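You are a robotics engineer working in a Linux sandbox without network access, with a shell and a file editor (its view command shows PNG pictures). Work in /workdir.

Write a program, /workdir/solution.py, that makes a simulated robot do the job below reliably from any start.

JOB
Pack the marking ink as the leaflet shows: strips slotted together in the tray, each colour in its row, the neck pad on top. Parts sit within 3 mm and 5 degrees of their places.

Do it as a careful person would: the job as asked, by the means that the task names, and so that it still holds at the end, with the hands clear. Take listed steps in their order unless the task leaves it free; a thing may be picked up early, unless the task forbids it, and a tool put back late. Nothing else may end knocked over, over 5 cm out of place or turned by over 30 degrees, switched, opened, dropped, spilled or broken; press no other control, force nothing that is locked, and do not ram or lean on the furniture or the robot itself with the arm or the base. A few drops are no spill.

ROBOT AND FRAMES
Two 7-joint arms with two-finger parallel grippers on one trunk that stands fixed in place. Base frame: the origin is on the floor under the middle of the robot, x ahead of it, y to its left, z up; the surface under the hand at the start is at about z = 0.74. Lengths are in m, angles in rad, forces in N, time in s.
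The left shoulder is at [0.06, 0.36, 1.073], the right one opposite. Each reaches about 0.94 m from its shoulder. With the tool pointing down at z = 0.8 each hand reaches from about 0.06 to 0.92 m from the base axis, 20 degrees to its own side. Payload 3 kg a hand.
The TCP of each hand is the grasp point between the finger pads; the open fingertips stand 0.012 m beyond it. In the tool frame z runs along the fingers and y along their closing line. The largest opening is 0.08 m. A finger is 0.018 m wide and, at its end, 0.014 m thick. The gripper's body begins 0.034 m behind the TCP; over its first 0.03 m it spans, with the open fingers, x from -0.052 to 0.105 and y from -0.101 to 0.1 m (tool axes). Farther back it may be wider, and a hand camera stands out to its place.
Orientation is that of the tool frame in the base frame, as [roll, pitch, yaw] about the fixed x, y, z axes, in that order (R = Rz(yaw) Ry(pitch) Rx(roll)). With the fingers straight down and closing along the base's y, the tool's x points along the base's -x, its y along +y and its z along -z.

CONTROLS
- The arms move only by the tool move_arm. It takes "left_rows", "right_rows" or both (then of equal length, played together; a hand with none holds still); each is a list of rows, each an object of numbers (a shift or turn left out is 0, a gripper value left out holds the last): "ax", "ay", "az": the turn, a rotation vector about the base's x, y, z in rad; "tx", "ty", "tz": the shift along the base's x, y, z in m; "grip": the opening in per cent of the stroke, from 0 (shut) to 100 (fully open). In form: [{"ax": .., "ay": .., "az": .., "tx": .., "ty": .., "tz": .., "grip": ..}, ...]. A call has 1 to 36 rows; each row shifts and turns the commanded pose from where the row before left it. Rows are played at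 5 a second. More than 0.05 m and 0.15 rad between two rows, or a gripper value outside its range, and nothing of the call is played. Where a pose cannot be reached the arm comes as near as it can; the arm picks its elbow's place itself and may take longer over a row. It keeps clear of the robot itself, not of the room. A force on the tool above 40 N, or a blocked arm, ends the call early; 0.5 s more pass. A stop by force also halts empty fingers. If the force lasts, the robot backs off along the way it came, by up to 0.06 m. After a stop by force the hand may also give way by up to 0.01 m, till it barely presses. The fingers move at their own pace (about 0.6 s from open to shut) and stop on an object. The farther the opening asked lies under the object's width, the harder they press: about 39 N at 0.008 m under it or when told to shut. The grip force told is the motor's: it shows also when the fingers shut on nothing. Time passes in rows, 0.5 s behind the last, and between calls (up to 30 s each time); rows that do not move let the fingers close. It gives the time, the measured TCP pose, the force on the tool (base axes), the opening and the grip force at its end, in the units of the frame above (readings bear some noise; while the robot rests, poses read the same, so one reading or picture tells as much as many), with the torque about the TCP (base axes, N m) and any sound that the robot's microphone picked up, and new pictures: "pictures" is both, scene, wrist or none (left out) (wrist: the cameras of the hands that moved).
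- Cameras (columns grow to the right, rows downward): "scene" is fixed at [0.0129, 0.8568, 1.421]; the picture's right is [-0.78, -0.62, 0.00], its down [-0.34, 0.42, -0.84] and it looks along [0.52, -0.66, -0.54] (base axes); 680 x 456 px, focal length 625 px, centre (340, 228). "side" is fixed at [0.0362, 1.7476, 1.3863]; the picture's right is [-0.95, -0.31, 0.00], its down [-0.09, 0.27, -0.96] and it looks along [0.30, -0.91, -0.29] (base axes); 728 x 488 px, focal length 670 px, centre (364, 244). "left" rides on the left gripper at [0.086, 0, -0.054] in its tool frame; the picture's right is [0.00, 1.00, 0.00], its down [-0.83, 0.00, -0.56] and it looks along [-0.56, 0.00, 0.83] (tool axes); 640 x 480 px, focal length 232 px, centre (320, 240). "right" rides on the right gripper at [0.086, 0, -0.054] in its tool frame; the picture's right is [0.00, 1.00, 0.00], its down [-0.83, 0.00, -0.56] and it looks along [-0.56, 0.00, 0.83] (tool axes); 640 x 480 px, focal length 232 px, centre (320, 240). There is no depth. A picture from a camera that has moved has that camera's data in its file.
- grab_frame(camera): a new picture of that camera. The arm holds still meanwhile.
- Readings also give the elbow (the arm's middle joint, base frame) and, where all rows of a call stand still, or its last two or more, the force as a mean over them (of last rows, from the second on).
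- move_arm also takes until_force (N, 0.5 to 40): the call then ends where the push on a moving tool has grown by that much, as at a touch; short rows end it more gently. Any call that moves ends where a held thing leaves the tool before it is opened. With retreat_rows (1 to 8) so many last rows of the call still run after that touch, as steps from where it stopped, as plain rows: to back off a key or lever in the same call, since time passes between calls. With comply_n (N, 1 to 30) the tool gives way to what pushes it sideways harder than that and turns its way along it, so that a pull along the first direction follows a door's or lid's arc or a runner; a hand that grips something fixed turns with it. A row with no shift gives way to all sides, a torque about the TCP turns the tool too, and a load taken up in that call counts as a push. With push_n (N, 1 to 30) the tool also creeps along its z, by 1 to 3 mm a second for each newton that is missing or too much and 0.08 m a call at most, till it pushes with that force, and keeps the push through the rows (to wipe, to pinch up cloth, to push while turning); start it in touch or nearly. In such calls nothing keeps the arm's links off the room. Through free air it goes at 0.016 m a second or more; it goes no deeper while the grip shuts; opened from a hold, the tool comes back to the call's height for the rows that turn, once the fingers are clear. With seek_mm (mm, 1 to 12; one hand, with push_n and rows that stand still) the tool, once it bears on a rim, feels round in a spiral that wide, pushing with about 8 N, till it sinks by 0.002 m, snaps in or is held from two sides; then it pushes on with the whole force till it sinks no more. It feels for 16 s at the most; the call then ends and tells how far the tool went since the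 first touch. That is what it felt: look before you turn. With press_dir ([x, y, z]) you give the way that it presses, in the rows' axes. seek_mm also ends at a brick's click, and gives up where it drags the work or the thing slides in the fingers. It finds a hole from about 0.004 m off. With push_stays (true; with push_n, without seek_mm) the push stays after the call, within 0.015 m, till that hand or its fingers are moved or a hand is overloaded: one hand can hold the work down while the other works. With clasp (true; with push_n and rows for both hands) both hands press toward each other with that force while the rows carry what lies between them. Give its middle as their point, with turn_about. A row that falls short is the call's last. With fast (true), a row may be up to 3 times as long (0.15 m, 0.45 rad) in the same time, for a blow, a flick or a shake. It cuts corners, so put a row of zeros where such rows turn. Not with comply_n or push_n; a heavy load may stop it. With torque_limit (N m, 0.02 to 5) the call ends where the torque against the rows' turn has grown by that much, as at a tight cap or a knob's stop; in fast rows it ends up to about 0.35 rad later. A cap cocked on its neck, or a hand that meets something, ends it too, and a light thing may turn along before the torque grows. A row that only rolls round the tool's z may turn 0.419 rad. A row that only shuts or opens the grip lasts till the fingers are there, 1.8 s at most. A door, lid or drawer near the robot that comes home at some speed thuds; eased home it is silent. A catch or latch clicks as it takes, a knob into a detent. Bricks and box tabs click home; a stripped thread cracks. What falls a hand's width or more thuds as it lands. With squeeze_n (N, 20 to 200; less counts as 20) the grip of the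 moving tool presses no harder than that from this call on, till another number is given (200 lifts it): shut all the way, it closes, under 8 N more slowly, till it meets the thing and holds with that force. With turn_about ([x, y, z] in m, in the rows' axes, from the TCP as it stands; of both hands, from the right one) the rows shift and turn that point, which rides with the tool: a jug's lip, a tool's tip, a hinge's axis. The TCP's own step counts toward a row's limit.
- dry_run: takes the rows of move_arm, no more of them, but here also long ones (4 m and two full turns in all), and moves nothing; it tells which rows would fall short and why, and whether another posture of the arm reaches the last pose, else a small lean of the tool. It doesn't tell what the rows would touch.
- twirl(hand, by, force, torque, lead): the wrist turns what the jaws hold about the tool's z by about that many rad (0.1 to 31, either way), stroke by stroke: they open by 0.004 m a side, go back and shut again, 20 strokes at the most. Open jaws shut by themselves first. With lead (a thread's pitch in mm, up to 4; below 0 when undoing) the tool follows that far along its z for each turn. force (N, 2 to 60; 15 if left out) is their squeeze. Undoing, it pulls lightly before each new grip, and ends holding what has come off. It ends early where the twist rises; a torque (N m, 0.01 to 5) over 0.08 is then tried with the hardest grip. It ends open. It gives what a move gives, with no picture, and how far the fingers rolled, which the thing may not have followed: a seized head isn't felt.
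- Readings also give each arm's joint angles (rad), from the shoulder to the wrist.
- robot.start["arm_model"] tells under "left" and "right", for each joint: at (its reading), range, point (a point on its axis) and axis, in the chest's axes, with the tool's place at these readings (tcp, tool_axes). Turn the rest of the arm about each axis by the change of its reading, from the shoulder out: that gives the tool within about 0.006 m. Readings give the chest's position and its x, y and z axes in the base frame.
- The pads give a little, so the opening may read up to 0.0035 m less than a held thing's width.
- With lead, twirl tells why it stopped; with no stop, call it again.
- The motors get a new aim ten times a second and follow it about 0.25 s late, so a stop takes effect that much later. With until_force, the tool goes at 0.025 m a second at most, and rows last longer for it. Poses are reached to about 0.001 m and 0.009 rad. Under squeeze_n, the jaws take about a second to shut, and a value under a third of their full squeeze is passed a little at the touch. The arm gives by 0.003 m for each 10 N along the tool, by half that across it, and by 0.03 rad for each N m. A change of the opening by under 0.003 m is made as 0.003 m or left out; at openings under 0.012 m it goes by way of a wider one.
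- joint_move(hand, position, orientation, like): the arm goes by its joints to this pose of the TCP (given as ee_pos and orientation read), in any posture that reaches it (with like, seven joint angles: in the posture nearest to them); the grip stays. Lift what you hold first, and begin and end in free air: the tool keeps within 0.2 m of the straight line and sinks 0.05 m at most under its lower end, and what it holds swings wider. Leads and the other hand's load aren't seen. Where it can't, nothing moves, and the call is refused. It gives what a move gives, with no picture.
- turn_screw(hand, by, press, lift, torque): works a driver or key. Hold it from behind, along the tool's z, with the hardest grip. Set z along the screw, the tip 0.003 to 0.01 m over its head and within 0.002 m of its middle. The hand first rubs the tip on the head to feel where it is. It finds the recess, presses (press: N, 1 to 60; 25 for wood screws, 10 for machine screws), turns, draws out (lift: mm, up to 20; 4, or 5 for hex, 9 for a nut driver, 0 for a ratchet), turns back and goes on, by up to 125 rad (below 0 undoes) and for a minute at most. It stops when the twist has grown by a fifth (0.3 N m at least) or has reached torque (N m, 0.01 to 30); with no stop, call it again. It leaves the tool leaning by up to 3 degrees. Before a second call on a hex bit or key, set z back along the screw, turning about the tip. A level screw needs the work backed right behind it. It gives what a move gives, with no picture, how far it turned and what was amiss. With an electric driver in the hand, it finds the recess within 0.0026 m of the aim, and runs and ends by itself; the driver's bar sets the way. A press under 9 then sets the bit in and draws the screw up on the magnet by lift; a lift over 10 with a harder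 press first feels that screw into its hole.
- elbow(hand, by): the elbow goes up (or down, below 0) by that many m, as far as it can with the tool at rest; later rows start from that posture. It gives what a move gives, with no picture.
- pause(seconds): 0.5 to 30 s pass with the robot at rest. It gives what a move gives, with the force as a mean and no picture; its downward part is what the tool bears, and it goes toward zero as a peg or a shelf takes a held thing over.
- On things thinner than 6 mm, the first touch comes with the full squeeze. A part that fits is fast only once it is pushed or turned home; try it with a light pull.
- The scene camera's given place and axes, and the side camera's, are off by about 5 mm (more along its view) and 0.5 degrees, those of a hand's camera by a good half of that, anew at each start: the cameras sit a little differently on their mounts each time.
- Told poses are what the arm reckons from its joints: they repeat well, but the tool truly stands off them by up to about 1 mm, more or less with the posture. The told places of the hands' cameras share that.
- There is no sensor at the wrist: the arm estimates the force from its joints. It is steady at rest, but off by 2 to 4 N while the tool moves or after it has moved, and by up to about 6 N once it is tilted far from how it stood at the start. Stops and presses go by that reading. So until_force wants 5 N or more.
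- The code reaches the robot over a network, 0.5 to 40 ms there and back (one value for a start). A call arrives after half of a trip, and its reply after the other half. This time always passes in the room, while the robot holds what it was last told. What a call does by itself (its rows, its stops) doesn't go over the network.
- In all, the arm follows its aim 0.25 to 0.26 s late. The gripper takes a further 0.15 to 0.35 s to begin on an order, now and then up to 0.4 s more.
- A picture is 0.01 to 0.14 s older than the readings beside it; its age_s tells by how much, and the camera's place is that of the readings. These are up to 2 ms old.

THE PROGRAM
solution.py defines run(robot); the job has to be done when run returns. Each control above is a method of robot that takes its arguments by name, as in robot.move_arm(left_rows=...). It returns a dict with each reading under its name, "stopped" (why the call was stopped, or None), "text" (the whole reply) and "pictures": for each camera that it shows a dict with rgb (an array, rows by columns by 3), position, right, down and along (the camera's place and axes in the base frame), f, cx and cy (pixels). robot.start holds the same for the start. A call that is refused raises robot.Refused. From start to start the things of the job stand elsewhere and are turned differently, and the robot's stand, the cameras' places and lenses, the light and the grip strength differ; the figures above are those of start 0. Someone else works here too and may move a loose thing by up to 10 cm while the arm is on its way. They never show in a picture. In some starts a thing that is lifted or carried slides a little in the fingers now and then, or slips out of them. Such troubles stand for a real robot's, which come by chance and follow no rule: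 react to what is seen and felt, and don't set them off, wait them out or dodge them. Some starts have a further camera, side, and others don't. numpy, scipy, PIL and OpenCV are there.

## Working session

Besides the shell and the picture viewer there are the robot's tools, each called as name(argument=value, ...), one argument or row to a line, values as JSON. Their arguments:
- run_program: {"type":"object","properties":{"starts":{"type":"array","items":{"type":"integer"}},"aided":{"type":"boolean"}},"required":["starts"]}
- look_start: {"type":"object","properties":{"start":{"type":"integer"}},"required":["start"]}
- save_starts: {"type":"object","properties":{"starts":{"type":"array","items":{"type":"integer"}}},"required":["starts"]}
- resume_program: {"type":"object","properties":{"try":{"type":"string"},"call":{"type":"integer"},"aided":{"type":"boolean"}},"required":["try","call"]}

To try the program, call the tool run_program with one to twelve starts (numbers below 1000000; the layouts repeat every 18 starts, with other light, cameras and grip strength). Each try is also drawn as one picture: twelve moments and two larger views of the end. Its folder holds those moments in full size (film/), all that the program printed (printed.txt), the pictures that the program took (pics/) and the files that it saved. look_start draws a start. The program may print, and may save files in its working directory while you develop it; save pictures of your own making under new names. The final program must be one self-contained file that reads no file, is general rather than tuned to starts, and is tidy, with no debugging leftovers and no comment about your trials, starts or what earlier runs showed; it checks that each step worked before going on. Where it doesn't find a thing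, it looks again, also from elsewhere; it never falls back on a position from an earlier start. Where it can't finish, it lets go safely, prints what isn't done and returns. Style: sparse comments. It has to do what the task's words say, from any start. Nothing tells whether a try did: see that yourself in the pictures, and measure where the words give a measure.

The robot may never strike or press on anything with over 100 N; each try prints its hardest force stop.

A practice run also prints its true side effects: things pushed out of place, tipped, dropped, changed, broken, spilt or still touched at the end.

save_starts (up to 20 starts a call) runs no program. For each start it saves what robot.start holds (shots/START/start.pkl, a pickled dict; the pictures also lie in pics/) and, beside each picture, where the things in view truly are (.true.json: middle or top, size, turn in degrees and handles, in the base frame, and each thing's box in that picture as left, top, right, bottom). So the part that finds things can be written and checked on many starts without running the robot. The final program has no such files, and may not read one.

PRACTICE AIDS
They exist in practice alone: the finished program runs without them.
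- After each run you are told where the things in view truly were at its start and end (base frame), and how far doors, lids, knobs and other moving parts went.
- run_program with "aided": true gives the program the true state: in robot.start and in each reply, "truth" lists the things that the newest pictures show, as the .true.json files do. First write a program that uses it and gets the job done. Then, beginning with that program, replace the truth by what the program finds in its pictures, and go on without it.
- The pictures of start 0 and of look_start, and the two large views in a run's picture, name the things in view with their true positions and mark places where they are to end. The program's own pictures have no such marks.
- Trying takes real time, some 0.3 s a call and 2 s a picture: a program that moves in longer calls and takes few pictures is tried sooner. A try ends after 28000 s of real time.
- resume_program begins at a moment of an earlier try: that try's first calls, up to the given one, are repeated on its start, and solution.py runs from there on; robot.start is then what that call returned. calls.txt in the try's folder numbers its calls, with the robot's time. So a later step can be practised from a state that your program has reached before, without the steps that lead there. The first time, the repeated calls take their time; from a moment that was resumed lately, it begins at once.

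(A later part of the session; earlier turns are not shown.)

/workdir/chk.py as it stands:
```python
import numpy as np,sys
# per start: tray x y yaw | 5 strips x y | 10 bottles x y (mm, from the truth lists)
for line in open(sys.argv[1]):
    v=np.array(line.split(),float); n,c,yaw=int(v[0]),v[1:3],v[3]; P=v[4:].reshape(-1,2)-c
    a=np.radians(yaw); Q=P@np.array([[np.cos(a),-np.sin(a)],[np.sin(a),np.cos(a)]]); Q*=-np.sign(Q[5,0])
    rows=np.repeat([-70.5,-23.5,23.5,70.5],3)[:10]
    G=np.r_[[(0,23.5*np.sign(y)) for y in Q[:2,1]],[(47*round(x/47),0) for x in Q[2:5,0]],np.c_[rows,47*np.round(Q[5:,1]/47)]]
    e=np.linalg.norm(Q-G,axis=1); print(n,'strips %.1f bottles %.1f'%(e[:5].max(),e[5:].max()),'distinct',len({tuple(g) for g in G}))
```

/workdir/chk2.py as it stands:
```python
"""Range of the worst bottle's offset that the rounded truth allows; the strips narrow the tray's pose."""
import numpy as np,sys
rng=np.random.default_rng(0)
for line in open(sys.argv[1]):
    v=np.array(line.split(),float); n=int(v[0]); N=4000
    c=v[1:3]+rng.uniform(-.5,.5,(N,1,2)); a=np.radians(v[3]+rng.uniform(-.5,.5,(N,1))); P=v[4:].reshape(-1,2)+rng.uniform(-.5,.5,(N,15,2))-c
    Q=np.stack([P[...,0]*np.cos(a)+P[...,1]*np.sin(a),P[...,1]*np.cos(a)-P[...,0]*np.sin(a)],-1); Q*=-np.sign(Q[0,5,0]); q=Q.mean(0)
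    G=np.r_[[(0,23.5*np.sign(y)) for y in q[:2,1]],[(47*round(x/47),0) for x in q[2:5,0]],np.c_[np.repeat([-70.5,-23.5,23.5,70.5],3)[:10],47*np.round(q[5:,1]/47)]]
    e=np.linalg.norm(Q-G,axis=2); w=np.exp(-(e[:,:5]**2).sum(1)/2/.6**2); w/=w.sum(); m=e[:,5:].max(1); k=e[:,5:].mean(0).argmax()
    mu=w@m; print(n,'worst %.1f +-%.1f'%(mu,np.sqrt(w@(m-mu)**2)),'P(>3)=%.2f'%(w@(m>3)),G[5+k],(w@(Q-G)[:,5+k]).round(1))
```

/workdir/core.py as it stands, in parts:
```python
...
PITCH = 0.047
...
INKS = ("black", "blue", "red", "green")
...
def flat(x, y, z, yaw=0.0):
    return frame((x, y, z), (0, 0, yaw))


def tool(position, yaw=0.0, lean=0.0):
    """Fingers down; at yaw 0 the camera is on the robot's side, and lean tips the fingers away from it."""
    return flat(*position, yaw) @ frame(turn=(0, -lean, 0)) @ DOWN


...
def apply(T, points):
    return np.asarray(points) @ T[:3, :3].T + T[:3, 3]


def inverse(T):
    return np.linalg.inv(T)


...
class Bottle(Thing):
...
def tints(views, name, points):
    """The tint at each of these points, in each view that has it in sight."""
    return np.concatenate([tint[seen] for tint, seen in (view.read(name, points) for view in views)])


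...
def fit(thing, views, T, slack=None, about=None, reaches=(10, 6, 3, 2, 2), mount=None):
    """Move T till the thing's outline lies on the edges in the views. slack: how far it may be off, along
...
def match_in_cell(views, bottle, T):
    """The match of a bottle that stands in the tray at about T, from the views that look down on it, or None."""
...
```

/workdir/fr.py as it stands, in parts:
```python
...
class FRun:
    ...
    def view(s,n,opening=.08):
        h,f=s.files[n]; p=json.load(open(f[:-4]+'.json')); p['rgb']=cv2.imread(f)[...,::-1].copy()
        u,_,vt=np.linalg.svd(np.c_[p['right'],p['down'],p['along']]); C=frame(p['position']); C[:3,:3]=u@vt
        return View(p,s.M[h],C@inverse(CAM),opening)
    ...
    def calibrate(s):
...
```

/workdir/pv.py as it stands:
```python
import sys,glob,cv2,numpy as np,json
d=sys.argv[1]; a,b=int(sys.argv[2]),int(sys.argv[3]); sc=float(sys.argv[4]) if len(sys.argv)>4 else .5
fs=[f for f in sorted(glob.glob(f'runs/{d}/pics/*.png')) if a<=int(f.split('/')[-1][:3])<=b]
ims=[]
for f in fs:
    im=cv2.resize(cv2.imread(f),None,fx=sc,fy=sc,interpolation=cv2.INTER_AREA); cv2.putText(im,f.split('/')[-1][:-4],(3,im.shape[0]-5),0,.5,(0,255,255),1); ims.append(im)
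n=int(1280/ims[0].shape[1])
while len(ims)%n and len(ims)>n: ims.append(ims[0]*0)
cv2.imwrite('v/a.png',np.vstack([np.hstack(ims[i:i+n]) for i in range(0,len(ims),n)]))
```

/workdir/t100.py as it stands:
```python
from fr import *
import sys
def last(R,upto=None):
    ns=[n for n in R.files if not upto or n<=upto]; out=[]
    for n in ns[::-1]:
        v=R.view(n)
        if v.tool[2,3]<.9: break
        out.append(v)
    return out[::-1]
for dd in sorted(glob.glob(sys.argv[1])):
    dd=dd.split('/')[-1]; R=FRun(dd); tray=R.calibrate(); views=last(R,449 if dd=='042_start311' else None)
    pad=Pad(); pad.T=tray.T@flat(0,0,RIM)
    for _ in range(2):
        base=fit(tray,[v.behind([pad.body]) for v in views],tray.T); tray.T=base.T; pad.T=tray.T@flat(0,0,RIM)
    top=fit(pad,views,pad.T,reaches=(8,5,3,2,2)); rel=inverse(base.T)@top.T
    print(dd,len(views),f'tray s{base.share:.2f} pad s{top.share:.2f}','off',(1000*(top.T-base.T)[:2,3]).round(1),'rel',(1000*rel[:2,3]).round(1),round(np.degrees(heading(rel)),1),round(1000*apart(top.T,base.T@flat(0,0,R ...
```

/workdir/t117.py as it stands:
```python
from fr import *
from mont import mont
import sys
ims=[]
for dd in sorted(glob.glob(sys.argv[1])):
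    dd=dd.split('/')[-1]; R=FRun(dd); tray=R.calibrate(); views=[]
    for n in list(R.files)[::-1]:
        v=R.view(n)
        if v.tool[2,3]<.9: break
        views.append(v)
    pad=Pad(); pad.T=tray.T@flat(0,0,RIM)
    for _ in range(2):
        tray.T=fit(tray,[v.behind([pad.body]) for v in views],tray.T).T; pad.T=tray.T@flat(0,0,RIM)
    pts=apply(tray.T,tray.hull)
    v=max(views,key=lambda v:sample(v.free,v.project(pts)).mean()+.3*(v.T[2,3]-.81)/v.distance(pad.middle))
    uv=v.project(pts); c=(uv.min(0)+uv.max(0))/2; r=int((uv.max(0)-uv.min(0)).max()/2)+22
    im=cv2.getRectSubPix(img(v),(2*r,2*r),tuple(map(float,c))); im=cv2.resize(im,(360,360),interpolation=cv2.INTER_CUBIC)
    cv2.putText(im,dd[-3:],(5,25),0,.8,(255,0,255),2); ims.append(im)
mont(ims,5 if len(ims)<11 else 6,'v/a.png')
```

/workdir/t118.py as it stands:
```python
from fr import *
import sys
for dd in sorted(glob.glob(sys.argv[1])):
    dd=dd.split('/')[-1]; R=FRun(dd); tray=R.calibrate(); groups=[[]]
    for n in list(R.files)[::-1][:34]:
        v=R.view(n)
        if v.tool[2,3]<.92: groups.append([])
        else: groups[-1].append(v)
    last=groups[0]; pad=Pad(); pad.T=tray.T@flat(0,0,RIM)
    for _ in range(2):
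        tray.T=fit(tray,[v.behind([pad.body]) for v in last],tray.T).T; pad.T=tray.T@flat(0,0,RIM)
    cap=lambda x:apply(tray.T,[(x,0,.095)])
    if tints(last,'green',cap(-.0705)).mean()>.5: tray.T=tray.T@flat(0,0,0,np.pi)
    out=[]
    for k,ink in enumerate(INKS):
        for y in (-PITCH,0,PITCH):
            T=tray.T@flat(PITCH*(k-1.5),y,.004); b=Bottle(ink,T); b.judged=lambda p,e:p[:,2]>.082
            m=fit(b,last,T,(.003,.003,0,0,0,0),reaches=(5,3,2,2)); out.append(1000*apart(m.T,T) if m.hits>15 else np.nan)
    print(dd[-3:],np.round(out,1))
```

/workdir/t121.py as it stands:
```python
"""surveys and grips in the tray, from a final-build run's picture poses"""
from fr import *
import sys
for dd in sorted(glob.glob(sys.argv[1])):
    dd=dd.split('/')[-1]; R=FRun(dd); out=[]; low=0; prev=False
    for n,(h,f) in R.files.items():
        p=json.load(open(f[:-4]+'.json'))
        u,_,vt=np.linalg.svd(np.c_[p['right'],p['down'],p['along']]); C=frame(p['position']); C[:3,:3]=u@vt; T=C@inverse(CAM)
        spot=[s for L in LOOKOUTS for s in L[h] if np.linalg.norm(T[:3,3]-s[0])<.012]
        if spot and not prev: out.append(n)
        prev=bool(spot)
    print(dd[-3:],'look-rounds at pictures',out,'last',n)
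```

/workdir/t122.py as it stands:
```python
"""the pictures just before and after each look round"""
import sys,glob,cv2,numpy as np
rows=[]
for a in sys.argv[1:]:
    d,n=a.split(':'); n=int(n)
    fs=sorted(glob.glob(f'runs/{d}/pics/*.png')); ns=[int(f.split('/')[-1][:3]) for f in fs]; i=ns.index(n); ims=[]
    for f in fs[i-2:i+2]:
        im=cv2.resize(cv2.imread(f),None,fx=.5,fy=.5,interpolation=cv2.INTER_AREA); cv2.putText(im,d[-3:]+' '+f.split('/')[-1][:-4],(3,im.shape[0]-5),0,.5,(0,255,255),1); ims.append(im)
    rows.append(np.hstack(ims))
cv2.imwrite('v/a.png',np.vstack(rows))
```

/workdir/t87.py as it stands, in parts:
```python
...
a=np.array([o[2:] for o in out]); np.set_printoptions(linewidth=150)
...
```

run_program(
  starts=[541,544,546,549,551,552,553,557,559,562],
)

```text
start 541: the program ran to its end; ended at 494 s after 278 calls; force stops 0; side effects: none; picture: runs/056_start541/film.png
truly, at the start (base frame, m): bottle tray middle [0.534, 0.176, 0.775], turned 109.0 degrees; long strip middle [0.485, 0.413, 0.785], turned -99.0 degrees; long strip middle [0.524, 0.407, 0.785], turned -99.0 degrees; short strip middle [0.366, 0.432, 0.785], turned -99.0 degrees; short strip middle [0.406, 0.426, 0.785], turned -99.0 degrees; short strip middle [0.445, 0.419, 0.785], turned -99.0 degrees; black marking ink bottle middle [0.497, -0.114, 0.788], turned -147.0 degrees; black marking ink bottle middle [0.653, -0.105, 0.788], turned -15.0 degrees; black marking ink bottle middle [0.758, -0.188, 0.788], turned -43.0 degrees; blue marking ink bottle middle [0.641, -0.32, 0.788], turned -115.0 degrees; blue marking ink bottle middle [0.357, -0.202, 0.788], turned -44.0 degrees; blue marking ink bottle middle [0.508, -0.214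, 0.788], turned -109.0 degrees; red marking ink bottle middle [0.251, -0.143, 0.788], turned -19.0 degrees; red marking ink bottle middle [0.496, -0.021, 0.788], turned -143.0 degrees; red marking ink bottle middle [0.347, -0.101, 0.788], turned -117.0 degrees; green marking ink bottle middle [0.569, -0.064, 0.788], turned 81.0 degrees
truly, at the end (base frame, m): bottle tray middle [0.536, 0.176, 0.775], turned 109.0 degrees; long strip middle [0.514, 0.169, 0.777], turned 109.0 degrees; long strip middle [0.559, 0.185, 0.777], turned 109.0 degrees; short strip middle [0.552, 0.132, 0.777], turned -161.0 degrees; short strip middle [0.537, 0.177, 0.777], turned -161.0 degrees; short strip middle [0.521, 0.221, 0.777], turned -161.0 degrees; black marking ink bottle middle [0.558, 0.258, 0.792], turned -113.0 degrees; black marking ink bottle middle [0.47, 0.227, 0.792], turned 4.0 degrees; black marking ink bottle middle [0.514, 0.243, 0.792], turned -2.0 degrees; blue marking ink bottle middle [0.529, 0.198, 0.792], turned -59.0 degrees; blue marking ink bottle middle [0.573, 0.214, 0.792], turned -10.0 degrees; blue marking ink bottle middle [0.485, 0.182, 0.792], turned -60.0 degrees; red marking ink bottle middle [0.589, 0.168, 0.792], turned 0.0 degrees; red marking ink bottle middle [0.544, 0.154, 0.792], turned -132.0 degrees; red marking ink bottle middle [0.5, 0.138, 0.792], turned -83.0 degrees; green marking ink bottle middle [0.515, 0.093, 0.792], turned 114.0 degrees

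start 544: the program ran to its end; ended at 457 s after 275 calls; force stops 0; side effects: none; picture: runs/056_start544/film.png
truly, at the start (base frame, m): bottle tray middle [0.557, -0.044, 0.775], turned -84.0 degrees; long strip middle [0.451, 0.238, 0.785], turned -63.0 degrees; long strip middle [0.487, 0.256, 0.785], turned -63.0 degrees; short strip middle [0.344, 0.184, 0.785], turned -63.0 degrees; short strip middle [0.379, 0.202, 0.785], turned -63.0 degrees; short strip middle [0.415, 0.22, 0.785], turned -63.0 degrees; black marking ink bottle middle [0.688, -0.032, 0.788], turned -136.0 degrees; black marking ink bottle middle [0.516, -0.275, 0.788], turned 121.0 degrees; black marking ink bottle middle [0.62, -0.207, 0.788], turned -74.0 degrees; blue marking ink bottle middle [0.68, -0.117, 0.788], turned -78.0 degrees; blue marking ink bottle middle [0.512, -0.349, 0.788], turned -15.0 degrees; blue marking ink bottle middle [0.549, -0.205, 0.788], turned 22.0 degrees; red marking ink bottle middle [0.629, -0.449, 0.788], turned -136.0 degrees; red marking ink bottle middle [0.44, -0.301, 0.788], turned -5.0 degrees; red marking ink bottle middle [0.447, -0.417, 0.788], turned 86.0 degrees; green marking ink bottle middle [0.691, -0.201, 0.788], turned -10.0 degrees
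truly, at the end (base frame, m): bottle tray middle [0.559, -0.045, 0.775], turned -83.0 degrees; long strip middle [0.536, -0.048, 0.777], turned -83.0 degrees; long strip middle [0.582, -0.042, 0.777], turned -83.0 degrees; short strip middle [0.565, -0.091, 0.777], turned 7.0 degrees; short strip middle [0.554, 0.002, 0.777], turned 7.0 degrees; short strip middle [0.559, -0.044, 0.777], turned 7.0 degrees; black marking ink bottle middle [0.597, 0.03, 0.792], turned -137.0 degrees; black marking ink bottle middle [0.504, 0.02, 0.792], turned 158.0 degrees; black marking ink bottle middle [0.55, 0.027, 0.792], turned -52.0 degrees; blue marking ink bottle middle [0.51, -0.026, 0.792], turned -49.0 degrees; blue marking ink bottle middle [0.556, -0.021, 0.792], turned 37.0 degrees; blue marking ink bottle middle [0.603, -0.016, 0.792], turned 59.0 degrees; red marking ink bottle middle [0.609, -0.063, 0.792], turned -78.0 degrees; red marking ink bottle middle [0.561, -0.067, 0.792], turned 39.0 degrees; red marking ink bottle middle [0.515, -0.073, 0.792], turned 145.0 degrees; green marking ink bottle middle [0.522, -0.12, 0.792], turned 27.0 degrees

start 546: the program ran to its end; ended at 713 s after 401 calls; force stops 0; side effects: none; picture: runs/056_start546/film.png
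truly, at the start (base frame, m): bottle tray middle [0.582, 0.04, 0.775], turned -91.0 degrees; long strip middle [0.504, 0.272, 0.785], turned -89.0 degrees; long strip middle [0.544, 0.273, 0.785], turned -89.0 degrees; short strip middle [0.384, 0.269, 0.785], turned -89.0 degrees; short strip middle [0.424, 0.27, 0.785], turned -89.0 degrees; short strip middle [0.464, 0.271, 0.785], turned -89.0 degrees; black marking ink bottle middle [0.64, -0.181, 0.788], turned 89.0 degrees; black marking ink bottle middle [0.483, -0.38, 0.788], turned -173.0 degrees; black marking ink bottle middle [0.389, -0.125, 0.788], turned 103.0 degrees; blue marking ink bottle middle [0.499, -0.153, 0.788], turned -124.0 degrees; blue marking ink bottle middle [0.7, -0.249, 0.788], turned 74.0 degrees; blue marking ink bottle middle [0.435, -0.304, 0.788], turned -86.0 degrees; red marking ink bottle middle [0.573, -0.241, 0.788], turned -36.0 degrees; red marking ink bottle middle [0.737, 0.084, 0.788], turned 30.0 degrees; red marking ink bottle middle [0.687, -0.443, 0.788], turned -172.0 degrees; green marking ink bottle middle [0.37, -0.269, 0.788], turned 157.0 degrees
truly, at the end (base frame, m): bottle tray middle [0.583, 0.032, 0.775], turned -91.0 degrees; long strip middle [0.559, 0.032, 0.777], turned -91.0 degrees; long strip middle [0.606, 0.032, 0.777], turned -91.0 degrees; short strip middle [0.582, -0.015, 0.777], turned -1.0 degrees; short strip middle [0.583, 0.079, 0.777], turned -1.0 degrees; short strip middle [0.582, 0.032, 0.777], turned 179.0 degrees; black marking ink bottle middle [0.537, 0.103, 0.792], turned 119.0 degrees; black marking ink bottle middle [0.584, 0.103, 0.792], turned -129.0 degrees; black marking ink bottle middle [0.63, 0.102, 0.792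], turned 133.0 degrees; blue marking ink bottle middle [0.63, 0.055, 0.792], turned -102.0 degrees; blue marking ink bottle middle [0.584, 0.055, 0.792], turned 111.0 degrees; blue marking ink bottle middle [0.535, 0.056, 0.792], turned -49.0 degrees; red marking ink bottle middle [0.583, 0.008, 0.792], turned -6.0 degrees; red marking ink bottle middle [0.629, 0.009, 0.792], turned 6.0 degrees; red marking ink bottle middle [0.535, 0.01, 0.792], turned -120.0 degrees; green marking ink bottle middle [0.581, -0.039, 0.792], turned 179.0 degrees

start 549: the program ran to its end; ended at 468 s after 276 calls; force stops 0; side effects: none; picture: runs/056_start549/film.png
truly, at the start (base frame, m): bottle tray middle [0.541, 0.07, 0.775], turned -9.0 degrees; long strip middle [0.528, 0.344, 0.785], turned -67.0 degrees; long strip middle [0.565, 0.359, 0.785], turned -67.0 degrees; short strip middle [0.418, 0.297, 0.785], turned -67.0 degrees; short strip middle [0.455, 0.313, 0.785], turned -67.0 degrees; short strip middle [0.491, 0.328, 0.785], turned -67.0 degrees; black marking ink bottle middle [0.48, -0.226, 0.788], turned -102.0 degrees; black marking ink bottle middle [0.588, -0.361, 0.788], turned 133.0 degrees; black marking ink bottle middle [0.564, -0.103, 0.788], turned 105.0 degrees; blue marking ink bottle middle [0.685, -0.26, 0.788], turned -171.0 degrees; blue marking ink bottle middle [0.263, -0.085, 0.788], turned 174.0 degrees; blue marking ink bottle middle [0.298, -0.22, 0.788], turned -37.0 degrees; red marking ink bottle middle [0.397, -0.245, 0.788], turned -108.0 degrees; red marking ink bottle middle [0.665, -0.123, 0.788], turned 106.0 degrees; red marking ink bottle middle [0.487, -0.377, 0.788], turned -146.0 degrees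; green marking ink bottle middle [0.426, -0.135, 0.788], turned 167.0 degrees
truly, at the end (base frame, m): bottle tray middle [0.542, 0.07, 0.775], turned -9.0 degrees; long strip middle [0.546, 0.094, 0.777], turned -9.0 degrees; long strip middle [0.539, 0.047, 0.777], turned -9.0 degrees; short strip middle [0.495, 0.077, 0.777], turned -98.0 degrees; short strip middle [0.543, 0.07, 0.777], turned -99.0 degrees; short strip middle [0.589, 0.064, 0.777], turned -99.0 degrees; black marking ink bottle middle [0.466, 0.033, 0.792], turned -88.0 degrees; black marking ink bottle middle [0.473, 0.081, 0.792], turned 178.0 degrees; black marking ink bottle middle [0.479, 0.127, 0.792], turned 119.0 degrees; blue marking ink bottle middle [0.512, 0.03, 0.792], turned -142.0 degrees; blue marking ink bottle middle [0.518, 0.074, 0.792], turned 158.0 degrees; blue marking ink bottle middle [0.525, 0.121, 0.792], turned -31.0 degrees; red marking ink bottle middle [0.572, 0.114, 0.792], turned -94.0 degrees; red marking ink bottle middle [0.558, 0.021, 0.792], turned 120.0 degrees; red marking ink bottle middle [0.566, 0.067, 0.792], turned -109.0 degrees; green marking ink bottle middle [0.612, 0.06, 0.792], turned 173.0 degrees

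start 551: the program ran to its end; ended at 551 s after 313 calls; force stops 0; side effects: none; picture: runs/056_start551/film.png
truly, at the start (base frame, m): bottle tray middle [0.634, 0.131, 0.775], turned -2.0 degrees; long strip middle [0.53, 0.443, 0.785], turned -89.0 degrees; long strip middle [0.57, 0.444, 0.785], turned -89.0 degrees; short strip middle [0.41, 0.441, 0.785], turned -89.0 degrees; short strip middle [0.45, 0.442, 0.785], turned -89.0 degrees; short strip middle [0.49, 0.443, 0.785], turned -89.0 degrees; black marking ink bottle middle [0.659, -0.027, 0.788], turned 146.0 degrees; black marking ink bottle middle [0.778, -0.21, 0.788], turned -112.0 degrees; black marking ink bottle middle [0.751, -0.06, 0.788], turned 68.0 degrees; blue marking ink bottle middle [0.443, -0.309, 0.788], turned -139.0 degrees; blue marking ink bottle middle [0.366, -0.171, 0.788], turned 86.0 degrees; blue marking ink bottle middle [0.507, -0.206, 0.788], turned 5.0 degrees; red marking ink bottle middle [0.638, -0.239, 0.788], turned -67.0 degrees; red marking ink bottle middle [0.446, -0.154, 0.788], turned -90.0 degrees; red marking ink bottle middle [0.683, -0.163, 0.788], turned 96.0 degrees; green marking ink bottle middle [0.374, -0.287, 0.788], turned 11.0 degrees
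truly, at the end (base frame, m): bottle tray middle [0.636, 0.13, 0.775], turned -2.0 degrees; long strip middle [0.635, 0.106, 0.777], turned -2.0 degrees; long strip middle [0.636, 0.153, 0.777], turned -2.0 degrees; short strip middle [0.683, 0.128, 0.777], turned -92.0 degrees; short strip middle [0.636, 0.13, 0.777], turned -92.0 degrees; short strip middle [0.588, 0.131, 0.777], turned -92.0 degrees; black marking ink bottle middle [0.565, 0.131, 0.792], turned 152.0 degrees; black marking ink bottle middle [0.565, 0.086, 0.792], turned -84.0 degrees; black marking ink bottle middle [0.567, 0.179, 0.792], turned 89.0 degrees; blue marking ink bottle middle [0.611, 0.131, 0.792], turned -104.0 degrees; blue marking ink bottle middle [0.611, 0.083, 0.792], turned 100.0 degrees; blue marking ink bottle middle [0.613, 0.177, 0.792], turned 11.0 degrees; red marking ink bottle middle [0.658, 0.083, 0.792], turned -46.0 degrees; red marking ink bottle middle [0.66, 0.175, 0.792], turned -55.0 degrees; red marking ink bottle middle [0.659, 0.13, 0.792], turned 120.0 degrees; green marking ink bottle middle [0.707, 0.127, 0.792], turned 31.0 degrees

start 552: the program ran to its end; ended at 502 s after 278 calls; force stops 0; side effects: none; picture: runs/056_start552/film.png
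truly, at the start (base frame, m): bottle tray middle [0.645, 0.154, 0.775], turned -124.0 degrees; long strip middle [0.629, 0.393, 0.785], turned -125.0 degrees; long strip middle [0.662, 0.37, 0.785], turned -125.0 degrees; short strip middle [0.531, 0.462, 0.785], turned -125.0 degrees; short strip middle [0.564, 0.439, 0.785], turned -125.0 degrees; short strip middle [0.597, 0.416, 0.785], turned -125.0 degrees; black marking ink bottle middle [0.807, 0.001, 0.788], turned 62.0 degrees; black marking ink bottle middle [0.592, -0.185, 0.788], turned -71.0 degrees; black marking ink bottle middle [0.52, -0.29, 0.788], turned 57.0 degrees; blue marking ink bottle middle [0.765, -0.122, 0.788], turned -18.0 degrees; blue marking ink bottle middle [0.516, -0.074, 0.788], turned -124.0 degrees; blue marking ink bottle middle [0.41, -0.254, 0.788], turned -44.0 degrees; red marking ink bottle middle [0.686, -0.016, 0.788], turned -130.0 degrees; red marking ink bottle middle [0.433, -0.092, 0.788], turned -170.0 degrees; red marking ink bottle middle [0.36, -0.092, 0.788], turned -154.0 degrees; green marking ink bottle middle [0.366, 0.004, 0.788], turned 132.0 degrees
truly, at the end (base frame, m): bottle tray middle [0.647, 0.154, 0.775], turned -124.0 degrees; long strip middle [0.628, 0.166, 0.777], turned -124.0 degrees; long strip middle [0.667, 0.14, 0.777], turned 56.0 degrees; short strip middle [0.621, 0.114, 0.777], turned 145.0 degrees; short strip middle [0.647, 0.153, 0.777], turned 146.0 degrees; short strip middle [0.673, 0.192, 0.777], turned 146.0 degrees; black marking ink bottle middle [0.687, 0.212, 0.792], turned -108.0 degrees; black marking ink bottle middle [0.649, 0.239, 0.792], turned -38.0 degrees; black marking ink bottle middle [0.726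, 0.187, 0.792], turned 97.0 degrees; blue marking ink bottle middle [0.699, 0.147, 0.792], turned 60.0 degrees; blue marking ink bottle middle [0.661, 0.174, 0.792], turned -68.0 degrees; blue marking ink bottle middle [0.622, 0.2, 0.792], turned 26.0 degrees; red marking ink bottle middle [0.595, 0.16, 0.792], turned -119.0 degrees; red marking ink bottle middle [0.634, 0.134, 0.792], turned 163.0 degrees; red marking ink bottle middle [0.672, 0.107, 0.792], turned -83.0 degrees; green marking ink bottle middle [0.569, 0.123, 0.792], turned -165.0 degrees

start 553: the program ran to its end; ended at 477 s after 274 calls; force stops 0; side effects: none; picture: runs/056_start553/film.png
truly, at the start (base frame, m): bottle tray middle [0.673, 0.014, 0.775], turned -96.0 degrees; long strip middle [0.706, 0.28, 0.785], turned -83.0 degrees; long strip middle [0.746, 0.285, 0.785], turned -83.0 degrees; short strip middle [0.587, 0.267, 0.785], turned -83.0 degrees; short strip middle [0.627, 0.271, 0.785], turned -83.0 degrees; short strip middle [0.666, 0.276, 0.785], turned -83.0 degrees; black marking ink bottle middle [0.637, -0.251, 0.788], turned -164.0 degrees; black marking ink bottle middle [0.808, -0.309, 0.788], turned -82.0 degrees; black marking ink bottle middle [0.54, -0.32, 0.788], turned -140.0 degrees; blue marking ink bottle middle [0.703, -0.336, 0.788], turned 57.0 degrees; blue marking ink bottle middle [0.544, -0.431, 0.788], turned 100.0 degrees; blue marking ink bottle middle [0.375, -0.335, 0.788], turned 121.0 degrees; red marking ink bottle middle [0.468, -0.319, 0.788], turned 15.0 degrees; red marking ink bottle middle [0.803, -0.048, 0.788], turned -41.0 degrees; red marking ink bottle middle [0.518, -0.158, 0.788], turned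 23.0 degrees; green marking ink bottle middle [0.433, -0.221, 0.788], turned -43.0 degrees
truly, at the end (base frame, m): bottle tray middle [0.676, 0.013, 0.775], turned -96.0 degrees; long strip middle [0.652, 0.016, 0.777], turned -96.0 degrees; long strip middle [0.699, 0.011, 0.777], turned -96.0 degrees; short strip middle [0.681, 0.06, 0.777], turned -5.0 degrees; short strip middle [0.676, 0.013, 0.777], turned -6.0 degrees; short strip middle [0.672, -0.034, 0.777], turned -6.0 degrees; black marking ink bottle middle [0.683, 0.083, 0.792], turned -139.0 degrees; black marking ink bottle middle [0.731, 0.079, 0.792], turned -58.0 degrees; black marking ink bottle middle [0.636, 0.088, 0.792], turned -108.0 degrees; blue marking ink bottle middle [0.678, 0.037, 0.792], turned 96.0 degrees; blue marking ink bottle middle [0.633, 0.04, 0.792], turned 146.0 degrees; blue marking ink bottle middle [0.726, 0.032, 0.792], turned -5.0 degrees; red marking ink bottle middle [0.673, -0.011, 0.792], turned 47.0 degrees; red marking ink bottle middle [0.721, -0.014, 0.792], turned -84.0 degrees; red marking ink bottle middle [0.627, -0.006, 0.792], turned 40.0 degrees; green marking ink bottle middle [0.716, -0.063, 0.792], turned -27.0 degrees

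start 557: the program ran to its end; ended at 619 s after 328 calls; force stops 0; side effects: none; picture: runs/056_start557/film.png
truly, at the start (base frame, m): bottle tray middle [0.66, 0.214, 0.775], turned -91.0 degrees; long strip middle [0.601, 0.436, 0.785], turned -100.0 degrees; long strip middle [0.64, 0.429, 0.785], turned -100.0 degrees; short strip middle [0.483, 0.456, 0.785], turned -100.0 degrees; short strip middle [0.522, 0.45, 0.785], turned -100.0 degrees; short strip middle [0.562, 0.443, 0.785], turned -100.0 degrees; black marking ink bottle middle [0.705, -0.111, 0.788], turned 89.0 degrees; black marking ink bottle middle [0.404, -0.297, 0.788], turned 150.0 degrees; black marking ink bottle middle [0.791, -0.009, 0.788], turned 154.0 degrees; blue marking ink bottle middle [0.634, -0.189, 0.788], turned -92.0 degrees; blue marking ink bottle middle [0.75, 0.061, 0.788], turned -58.0 degrees; blue marking ink bottle middle [0.372, -0.044, 0.788], turned 69.0 degrees; red marking ink bottle middle [0.768, -0.154, 0.788], turned -76.0 degrees; red marking ink bottle middle [0.671, 0.021, 0.788], turned -108.0 degrees; red marking ink bottle middle [0.465, -0.184, 0.788], turned -64.0 degrees; green marking ink bottle middle [0.383, -0.21, 0.788], turned 67.0 degrees
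truly, at the end (base frame, m): bottle tray middle [0.663, 0.213, 0.775], turned -91.0 degrees; long strip middle [0.639, 0.213, 0.777], turned 89.0 degrees; long strip middle [0.686, 0.212, 0.777], turned 89.0 degrees; short strip middle [0.664, 0.259, 0.777], turned 179.0 degrees; short strip middle [0.663, 0.212, 0.777], turned 179.0 degrees; short strip middle [0.662, 0.166, 0.777], turned 179.0 degrees; black marking ink bottle middle [0.665, 0.282, 0.792], turned 126.0 degrees; black marking ink bottle middle [0.617, 0.283, 0.792], turned -150.0 degrees; black marking ink bottle middle [0.712, 0.283, 0.792], turned -55.0 degrees; blue marking ink bottle middle [0.71, 0.235, 0.792], turned -93.0 degrees; blue marking ink bottle middle [0.663, 0.236, 0.792], turned -81.0 degrees; blue marking ink bottle middle [0.616, 0.236, 0.792], turned 75.0 degrees; red marking ink bottle middle [0.71, 0.189, 0.792], turned 29.0 degrees; red marking ink bottle middle [0.616, 0.189, 0.792], turned -124.0 degrees; red marking ink bottle middle [0.662, 0.188, 0.792], turned -60.0 degrees; green marking ink bottle middle [0.662, 0.142, 0.792], turned 81.0 degrees

start 559: the program ran to its end; ended at 572 s after 314 calls; force stops 0; side effects: none; picture: runs/056_start559/film.png
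truly, at the start (base frame, m): bottle tray middle [0.534, 0.176, 0.775], turned 109.0 degrees; long strip middle [0.485, 0.413, 0.785], turned -99.0 degrees; long strip middle [0.524, 0.407, 0.785], turned -99.0 degrees; short strip middle [0.366, 0.432, 0.785], turned -99.0 degrees; short strip middle [0.406, 0.426, 0.785], turned -99.0 degrees; short strip middle [0.445, 0.419, 0.785], turned -99.0 degrees; black marking ink bottle middle [0.497, -0.114, 0.788], turned -147.0 degrees; black marking ink bottle middle [0.653, -0.106, 0.788], turned -15.0 degrees; black marking ink bottle middle [0.758, -0.188, 0.788], turned -43.0 degrees; blue marking ink bottle middle [0.641, -0.32, 0.788], turned -115.0 degrees; blue marking ink bottle middle [0.357, -0.202, 0.788], turned -44.0 degrees; blue marking ink bottle middle [0.508, -0.214, 0.788], turned -109.0 degrees; red marking ink bottle middle [0.251, -0.143, 0.788], turned -19.0 degrees; red marking ink bottle middle [0.496, -0.021, 0.788], turned -143.0 degrees; red marking ink bottle middle [0.346, -0.101, 0.788], turned -117.0 degrees; green marking ink bottle middle [0.569, -0.064, 0.788], turned 81.0 degrees
truly, at the end (base frame, m): bottle tray middle [0.534, 0.173, 0.775], turned 109.0 degrees; long strip middle [0.512, 0.166, 0.777], turned 109.0 degrees; long strip middle [0.556, 0.18, 0.777], turned 109.0 degrees; short strip middle [0.549, 0.128, 0.777], turned 18.0 degrees; short strip middle [0.534, 0.173, 0.777], turned -161.0 degrees; short strip middle [0.519, 0.217, 0.777], turned -161.0 degrees; black marking ink bottle middle [0.469, 0.224, 0.792], turned -121.0 degrees; black marking ink bottle middle [0.557, 0.253, 0.792], turned 11.0 degrees; black marking ink bottle middle [0.513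, 0.24, 0.792], turned -2.0 degrees; blue marking ink bottle middle [0.526, 0.196, 0.792], turned -59.0 degrees; blue marking ink bottle middle [0.571, 0.21, 0.792], turned -12.0 degrees; blue marking ink bottle middle [0.483, 0.181, 0.792], turned -60.0 degrees; red marking ink bottle middle [0.587, 0.166, 0.792], turned 0.0 degrees; red marking ink bottle middle [0.541, 0.151, 0.792], turned -132.0 degrees; red marking ink bottle middle [0.497, 0.135, 0.792], turned -83.0 degrees; green marking ink bottle middle [0.513, 0.091, 0.792], turned 114.0 degrees

start 562: the program ran to its end; ended at 456 s after 278 calls; force stops 0; side effects: none; picture: runs/056_start562/film.png
truly, at the start (base frame, m): bottle tray middle [0.557, -0.044, 0.775], turned -84.0 degrees; long strip middle [0.451, 0.238, 0.785], turned -63.0 degrees; long strip middle [0.487, 0.256, 0.785], turned -63.0 degrees; short strip middle [0.344, 0.184, 0.785], turned -63.0 degrees; short strip middle [0.379, 0.202, 0.785], turned -63.0 degrees; short strip middle [0.415, 0.22, 0.785], turned -63.0 degrees; black marking ink bottle middle [0.688, -0.032, 0.788], turned -136.0 degrees; black marking ink bottle middle [0.516, -0.275, 0.788], turned 121.0 degrees; black marking ink bottle middle [0.62, -0.207, 0.788], turned -74.0 degrees; blue marking ink bottle middle [0.68, -0.117, 0.788], turned -78.0 degrees; blue marking ink bottle middle [0.512, -0.349, 0.788], turned -15.0 degrees; blue marking ink bottle middle [0.549, -0.205, 0.788], turned 22.0 degrees; red marking ink bottle middle [0.629, -0.449, 0.788], turned -136.0 degrees; red marking ink bottle middle [0.44, -0.301, 0.788], turned -5.0 degrees; red marking ink bottle middle [0.447, -0.417, 0.788], turned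 86.0 degrees; green marking ink bottle middle [0.691, -0.201, 0.788], turned -10.0 degrees
truly, at the end (base frame, m): bottle tray middle [0.56, -0.044, 0.775], turned -83.0 degrees; long strip middle [0.537, -0.047, 0.777], turned -83.0 degrees; long strip middle [0.584, -0.041, 0.777], turned -83.0 degrees; short strip middle [0.565, -0.091, 0.777], turned 7.0 degrees; short strip middle [0.555, 0.002, 0.777], turned 7.0 degrees; short strip middle [0.56, -0.044, 0.777], turned 7.0 degrees; black marking ink bottle middle [0.506, 0.02, 0.792], turned -144.0 degrees; black marking ink bottle middle [0.551, 0.025, 0.792], turned 150.0 degrees; black marking ink bottle middle [0.599, 0.031, 0.792], turned -52.0 degrees; blue marking ink bottle middle [0.512, -0.027, 0.792], turned -49.0 degrees; blue marking ink bottle middle [0.557, -0.022, 0.792], turned 37.0 degrees; blue marking ink bottle middle [0.604, -0.015, 0.792], turned 59.0 degrees; red marking ink bottle middle [0.61, -0.063, 0.792], turned -76.0 degrees; red marking ink bottle middle [0.564, -0.068, 0.792], turned 39.0 degrees; red marking ink bottle middle [0.516, -0.074, 0.792], turned 146.0 degrees; green marking ink bottle middle [0.522, -0.12, 0.792], turned 27.0 degrees
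```

```bash
cd /workdir && cat > d056.txt <<'E'
541 536 176 109 514 169 559 185 552 132 537 177 521 221 558 258 470 227 514 243 529 198 573 214 485 182 589 168 544 154 500 138 515 93
544 559 -45 -83 536 -48 582 -42 565 -91 554 2 559 -44 597 30 504 20 550 27 510 -26 556 -21 603 -16 609 -63 561 -67 515 -73 522 -120
546 583 32 -91 559 32 606 32 582 -15 583 79 582 32 537 103 584 103 630 102 630 55 584 55 535 56 583 8 629 9 535 10 581 -39
549 542 70 -9 546 94 539 47 495 77 543 70 589 64 466 33 473 81 479 127 512 30 518 74 525 121 572 114 558 21 566 67 612 60
551 636 130 -2 635 106 636 153 683 128 636 130 588 131 565 131 565 86 567 179 611 131 611 83 613 177 658 83 660 175 659 130 707 127
552 647 154 -124 628 166 667 140 621 114 647 153 673 192 687 212 649 239 726 187 699 147 661 174 622 200 595 160 634 134 672 107 569 123
553 676 13 -96 652 16 699 11 681 60 676 13 672 -34 683 83 731 79 636 88 678 37 633 40 726 32 673 -11 721 -14 627 -6 716 -63
557 663 213 -91 639 213 686 212 664 259 663 212 662 166 665 282 617 283 712 283 710 235 663 236 616 236 710 189 616 189 662 188 662 142
559 534 173 109 512 166 556 180 549 128 534 173 519 217 469 224 557 253 513 240 526 196 571 210 483 181 587 166 541 151 497 135 513 91
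562 560 -44 -83 537 -47 584 -41 565 -91 555 2 560 -44 506 20 551 25 599 31 512 -27 557 -22 604 -15 610 -63 564 -68 516 -74 522 -120
E
python chk.py d056.txt | cut -c1-28 > o3.txt; python chk2.py d056.txt | cut -c5-36 | paste o3.txt -; cat runs/056_*/printed.txt | head; (python t118.py 'runs/056_*' > o1.txt &  python t100.py 'runs/056_*' > o2.txt; wait); cat o1.txt; awk '{print $1, "pad yaw",$(NF-1),"off",$NF}' o2.txt; python t121.py 'runs/056_*'; python t117.py 'runs/056_*'; python -c "
import cv2; im=cv2.imread('v/a.png'); cv2.imwrite('v/a.png',cv2.resize(im,None,fx=.6,fy=.6,interpolation=cv2.INTER_AREA))"
```

```text
541 strips 1.6 bottles 1.4 d	worst 1.9 +-0.3 P(>3)=0.00 [-70.
544 strips 1.0 bottles 2.1 d	worst 2.0 +-0.3 P(>3)=0.00 [-70.
546 strips 1.0 bottles 1.5 d	worst 1.6 +-0.2 P(>3)=0.00 [-23.
549 strips 1.5 bottles 2.8 d	worst 2.7 +-0.3 P(>3)=0.21 [-23.
551 strips 1.2 bottles 1.6 d	worst 1.9 +-0.2 P(>3)=0.00 [23.5
552 strips 1.2 bottles 1.6 d	worst 2.0 +-0.4 P(>3)=0.00 [-70.
553 strips 0.9 bottles 1.8 d	worst 2.0 +-0.3 P(>3)=0.00 [-23.
557 strips 1.0 bottles 1.7 d	worst 1.8 +-0.2 P(>3)=0.00 [-70.
559 strips 0.7 bottles 2.5 d	worst 2.5 +-0.4 P(>3)=0.11 [-70.
562 strips 1.0 bottles 1.6 d	worst 1.8 +-0.3 P(>3)=0.00 [-23.
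541 [0.8 0.2 0.3 1.3 0.5 0.5 1.  0.2 1.  1.4 1.8 1.7]
544 [0.6 1.  1.2 0.1 0.5 0.7 0.6 0.7 1.1 1.2 0.5 0.9]
546 [0.9 0.4 0.6 0.6 1.1 0.4 0.5 0.6 0.4 1.5 1.2 1.1]
549 [1.  0.8 0.5 2.7 1.4 1.3 0.9 0.4 1.  1.8 0.5 0.3]
551 [0.9 1.1 0.2 0.5 1.3 1.2 0.3 0.5 1.6 1.1 0.7 0.6]
552 [0.6 0.5 0.9 0.8 0.3 1.4 1.6 1.1 1.9 0.6 1.  0.1]
553 [0.8 0.9 1.1 1.5 0.6 1.  0.5 0.4 1.2 1.8 1.6 1.2]
557 [0.6 1.1 0.5 0.3 0.5 1.2 0.4 1.1 0.3 0.2 0.7 0.7]
559 [1.  1.1 1.1 1.7 1.4 0.8 1.  1.3 0.6 0.2 0.5 1. ]
562 [1.  1.3 0.7 1.7 1.1 0.4 1.5 0.6 1.2 0.6 0.6 0.9]
056_start541 pad yaw 0.0 off 0.5
056_start544 pad yaw 0.0 off 0.7
056_start546 pad yaw -0.0 off 0.9
056_start549 pad yaw -0.1 off 1.2
056_start551 pad yaw -0.2 off 0.4
056_start552 pad yaw -0.4 off 1.6
056_start553 pad yaw -0.2 off 0.5
056_start557 pad yaw -0.1 off 0.9
056_start559 pad yaw 0.2 off 0.6
056_start562 pad yaw 0.1 off 0.4
541 look-rounds at pictures [2] last 320
544 look-rounds at pictures [2] last 315
546 look-rounds at pictures [2, 92, 156] last 449
549 look-rounds at pictures [2] last 317
551 look-rounds at pictures [2, 218] last 357
552 look-rounds at pictures [2] last 319
553 look-rounds at pictures [2] last 316
557 look-rounds at pictures [2, 68, 177, 257] last 373
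559 look-rounds at pictures [2, 190] last 357
562 look-rounds at pictures [2] last 318
```

View /workdir/v/a.png

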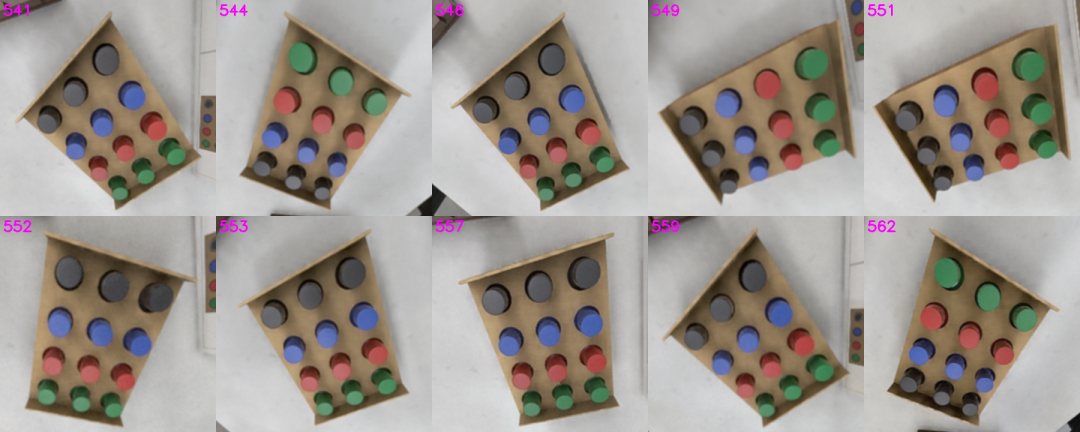

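```bash
cd /workdir && python t119.py runs/056_start549 | cut -c1-190; cat > t129.py <<'E'
from fr import *
import sys
dd=sys.argv[1]; R=FRun(dd); tray=R.calibrate(); groups=[[]]
for n in list(R.files)[::-1][:60]:
    v=R.view(n)
    if v.tool[2,3]<.92: groups.append([])
    else: groups[-1].append((n,v))
g=[g for g in groups if len(g)>=4][1][::-1]; g=g[-6:-1]; print([n for n,v in g]); vs=[v for n,v in g]
tray.T=fit(tray,vs,fit(tray,vs,tray.T).T).T
cap=lambda x:apply(tray.T,[(x,0,.095)])
if tints(vs,'green',cap(-.0705)).mean()>.5: tray.T=tray.T@flat(0,0,0,np.pi)
for k,ink in enumerate(INKS):
    s=''
    for y in (-PITCH,0,PITCH):
        T=tray.T@flat(PITCH*(k-1.5),y,.004); m=match_in_cell(vs,Bottle(ink,T),T)
        s+=' | None' if not m else ' | %4.1f %4.1f s%.2f h%d'%(*1000*(inverse(T)@m.T)[:2,3],m.share,m.hits)
    print(ink,s)
E
python t129.py 056_start549
```

```text
056_start549
   298 317 [542.1  70.3] -8.56  0.5,-0.8 |  0.8, 0.4 | -0.4,-0.3 | -0.9, 2.5 | -1.3,-0.4 | -0.8, 1.0 | -0.9, 0.3 |  0.3,-0.3 | -0.7, 0.7 | -1.7, 0.7 | -0.3, 0.5 | -0.2, 0.3
   267 283 [541.7  70.8] -8.48  0.7,-1.3 |  1.4, 0.4 | -0.0,-0.1 | -0.1, 2.2 | -0.9,-0.0 | -0.2, 1.0 | -0.2, 0.0 |  1.3,-0.6 |  0.1, 0.8 | -1.6, 0.4 | -0.2, 0.3 |  0.3,-0.0
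[271, 274, 277, 279, 281]
black  |  0.6 -1.5 s0.47 h106 |  1.0  0.4 s0.49 h106 | -0.1  0.4 s0.55 h151
blue  | -0.2  1.9 s0.61 h131 | -0.7  0.0 s0.61 h137 |  0.1  1.2 s0.67 h144
red  | -0.0  0.1 s0.53 h119 |  1.3 -0.3 s0.53 h134 | -0.0  1.2 s0.66 h110
green  | -1.5  0.4 s0.80 h70 |  0.2  0.4 s0.55 h84 |  0.4  0.4 s0.47 h105
```

```bash
cd /workdir && python t122.py 056_start546:92 056_start546:156 056_start551:218 056_start557:68 056_start557:177 056_start557:257 056_start559:190; python -c "
import cv2; im=cv2.imread('v/a.png'); cv2.imwrite('v/b.png',cv2.resize(im,None,fx=.8,fy=.8,interpolation=cv2.INTER_AREA))"; python pv.py 056_start546 84 200 .25
```

```text
(no output)
```

View /workdir/v/b.png

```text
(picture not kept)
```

View /workdir/v/a.png

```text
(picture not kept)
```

```bash
cd /workdir && cmp solution.py final_d.py && cmp solution.py runs/056_start562/solution.py && echo "same file as tried" && python -m py_compile solution.py && wc -l solution.py && grep -nE "^(import|from) " solution.py && echo "--- file reads / debug / trial remarks:" && grep -nE "open\(|pickle|imread|imwrite|truth|aided|np\.load|dbg|TODO|start ?[0-9]" solution.py; echo "--- prints:"; grep -n "print(" solution.py | cut -c1-110; echo "--- printed in last batch:"; cat runs/056_*/printed.txt | wc -c; python chk.py d056.txt
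```

```text
same file as tried
1897 solution.py
2:import collections
3:import contextlib
4:import copy
5:import itertools
7:import cv2
8:import numpy as np
9:from scipy import ndimage
10:from scipy.spatial import Delaunay, cKDTree
11:from scipy.spatial.transform import Rotation
--- file reads / debug / trial remarks:
--- prints:
369:            print(f"A {self.name} stays {1000 * off:.1f} mm off its place.")
1887:                print("While clearing the hands:", trouble)
1896:        print(f"Stopped, since {trouble}. Not packed:", ", ".join(f"{count} x {name}" for name, count in 
--- printed in last batch:
0
541 strips 1.6 bottles 1.4 distinct 15
544 strips 1.0 bottles 2.1 distinct 15
546 strips 1.0 bottles 1.5 distinct 15
549 strips 1.5 bottles 2.8 distinct 15
551 strips 1.2 bottles 1.6 distinct 15
552 strips 1.2 bottles 1.6 distinct 15
553 strips 0.9 bottles 1.8 distinct 15
557 strips 1.0 bottles 1.7 distinct 15
559 strips 0.7 bottles 2.5 distinct 15
562 strips 1.0 bottles 1.6 distinct 15
```

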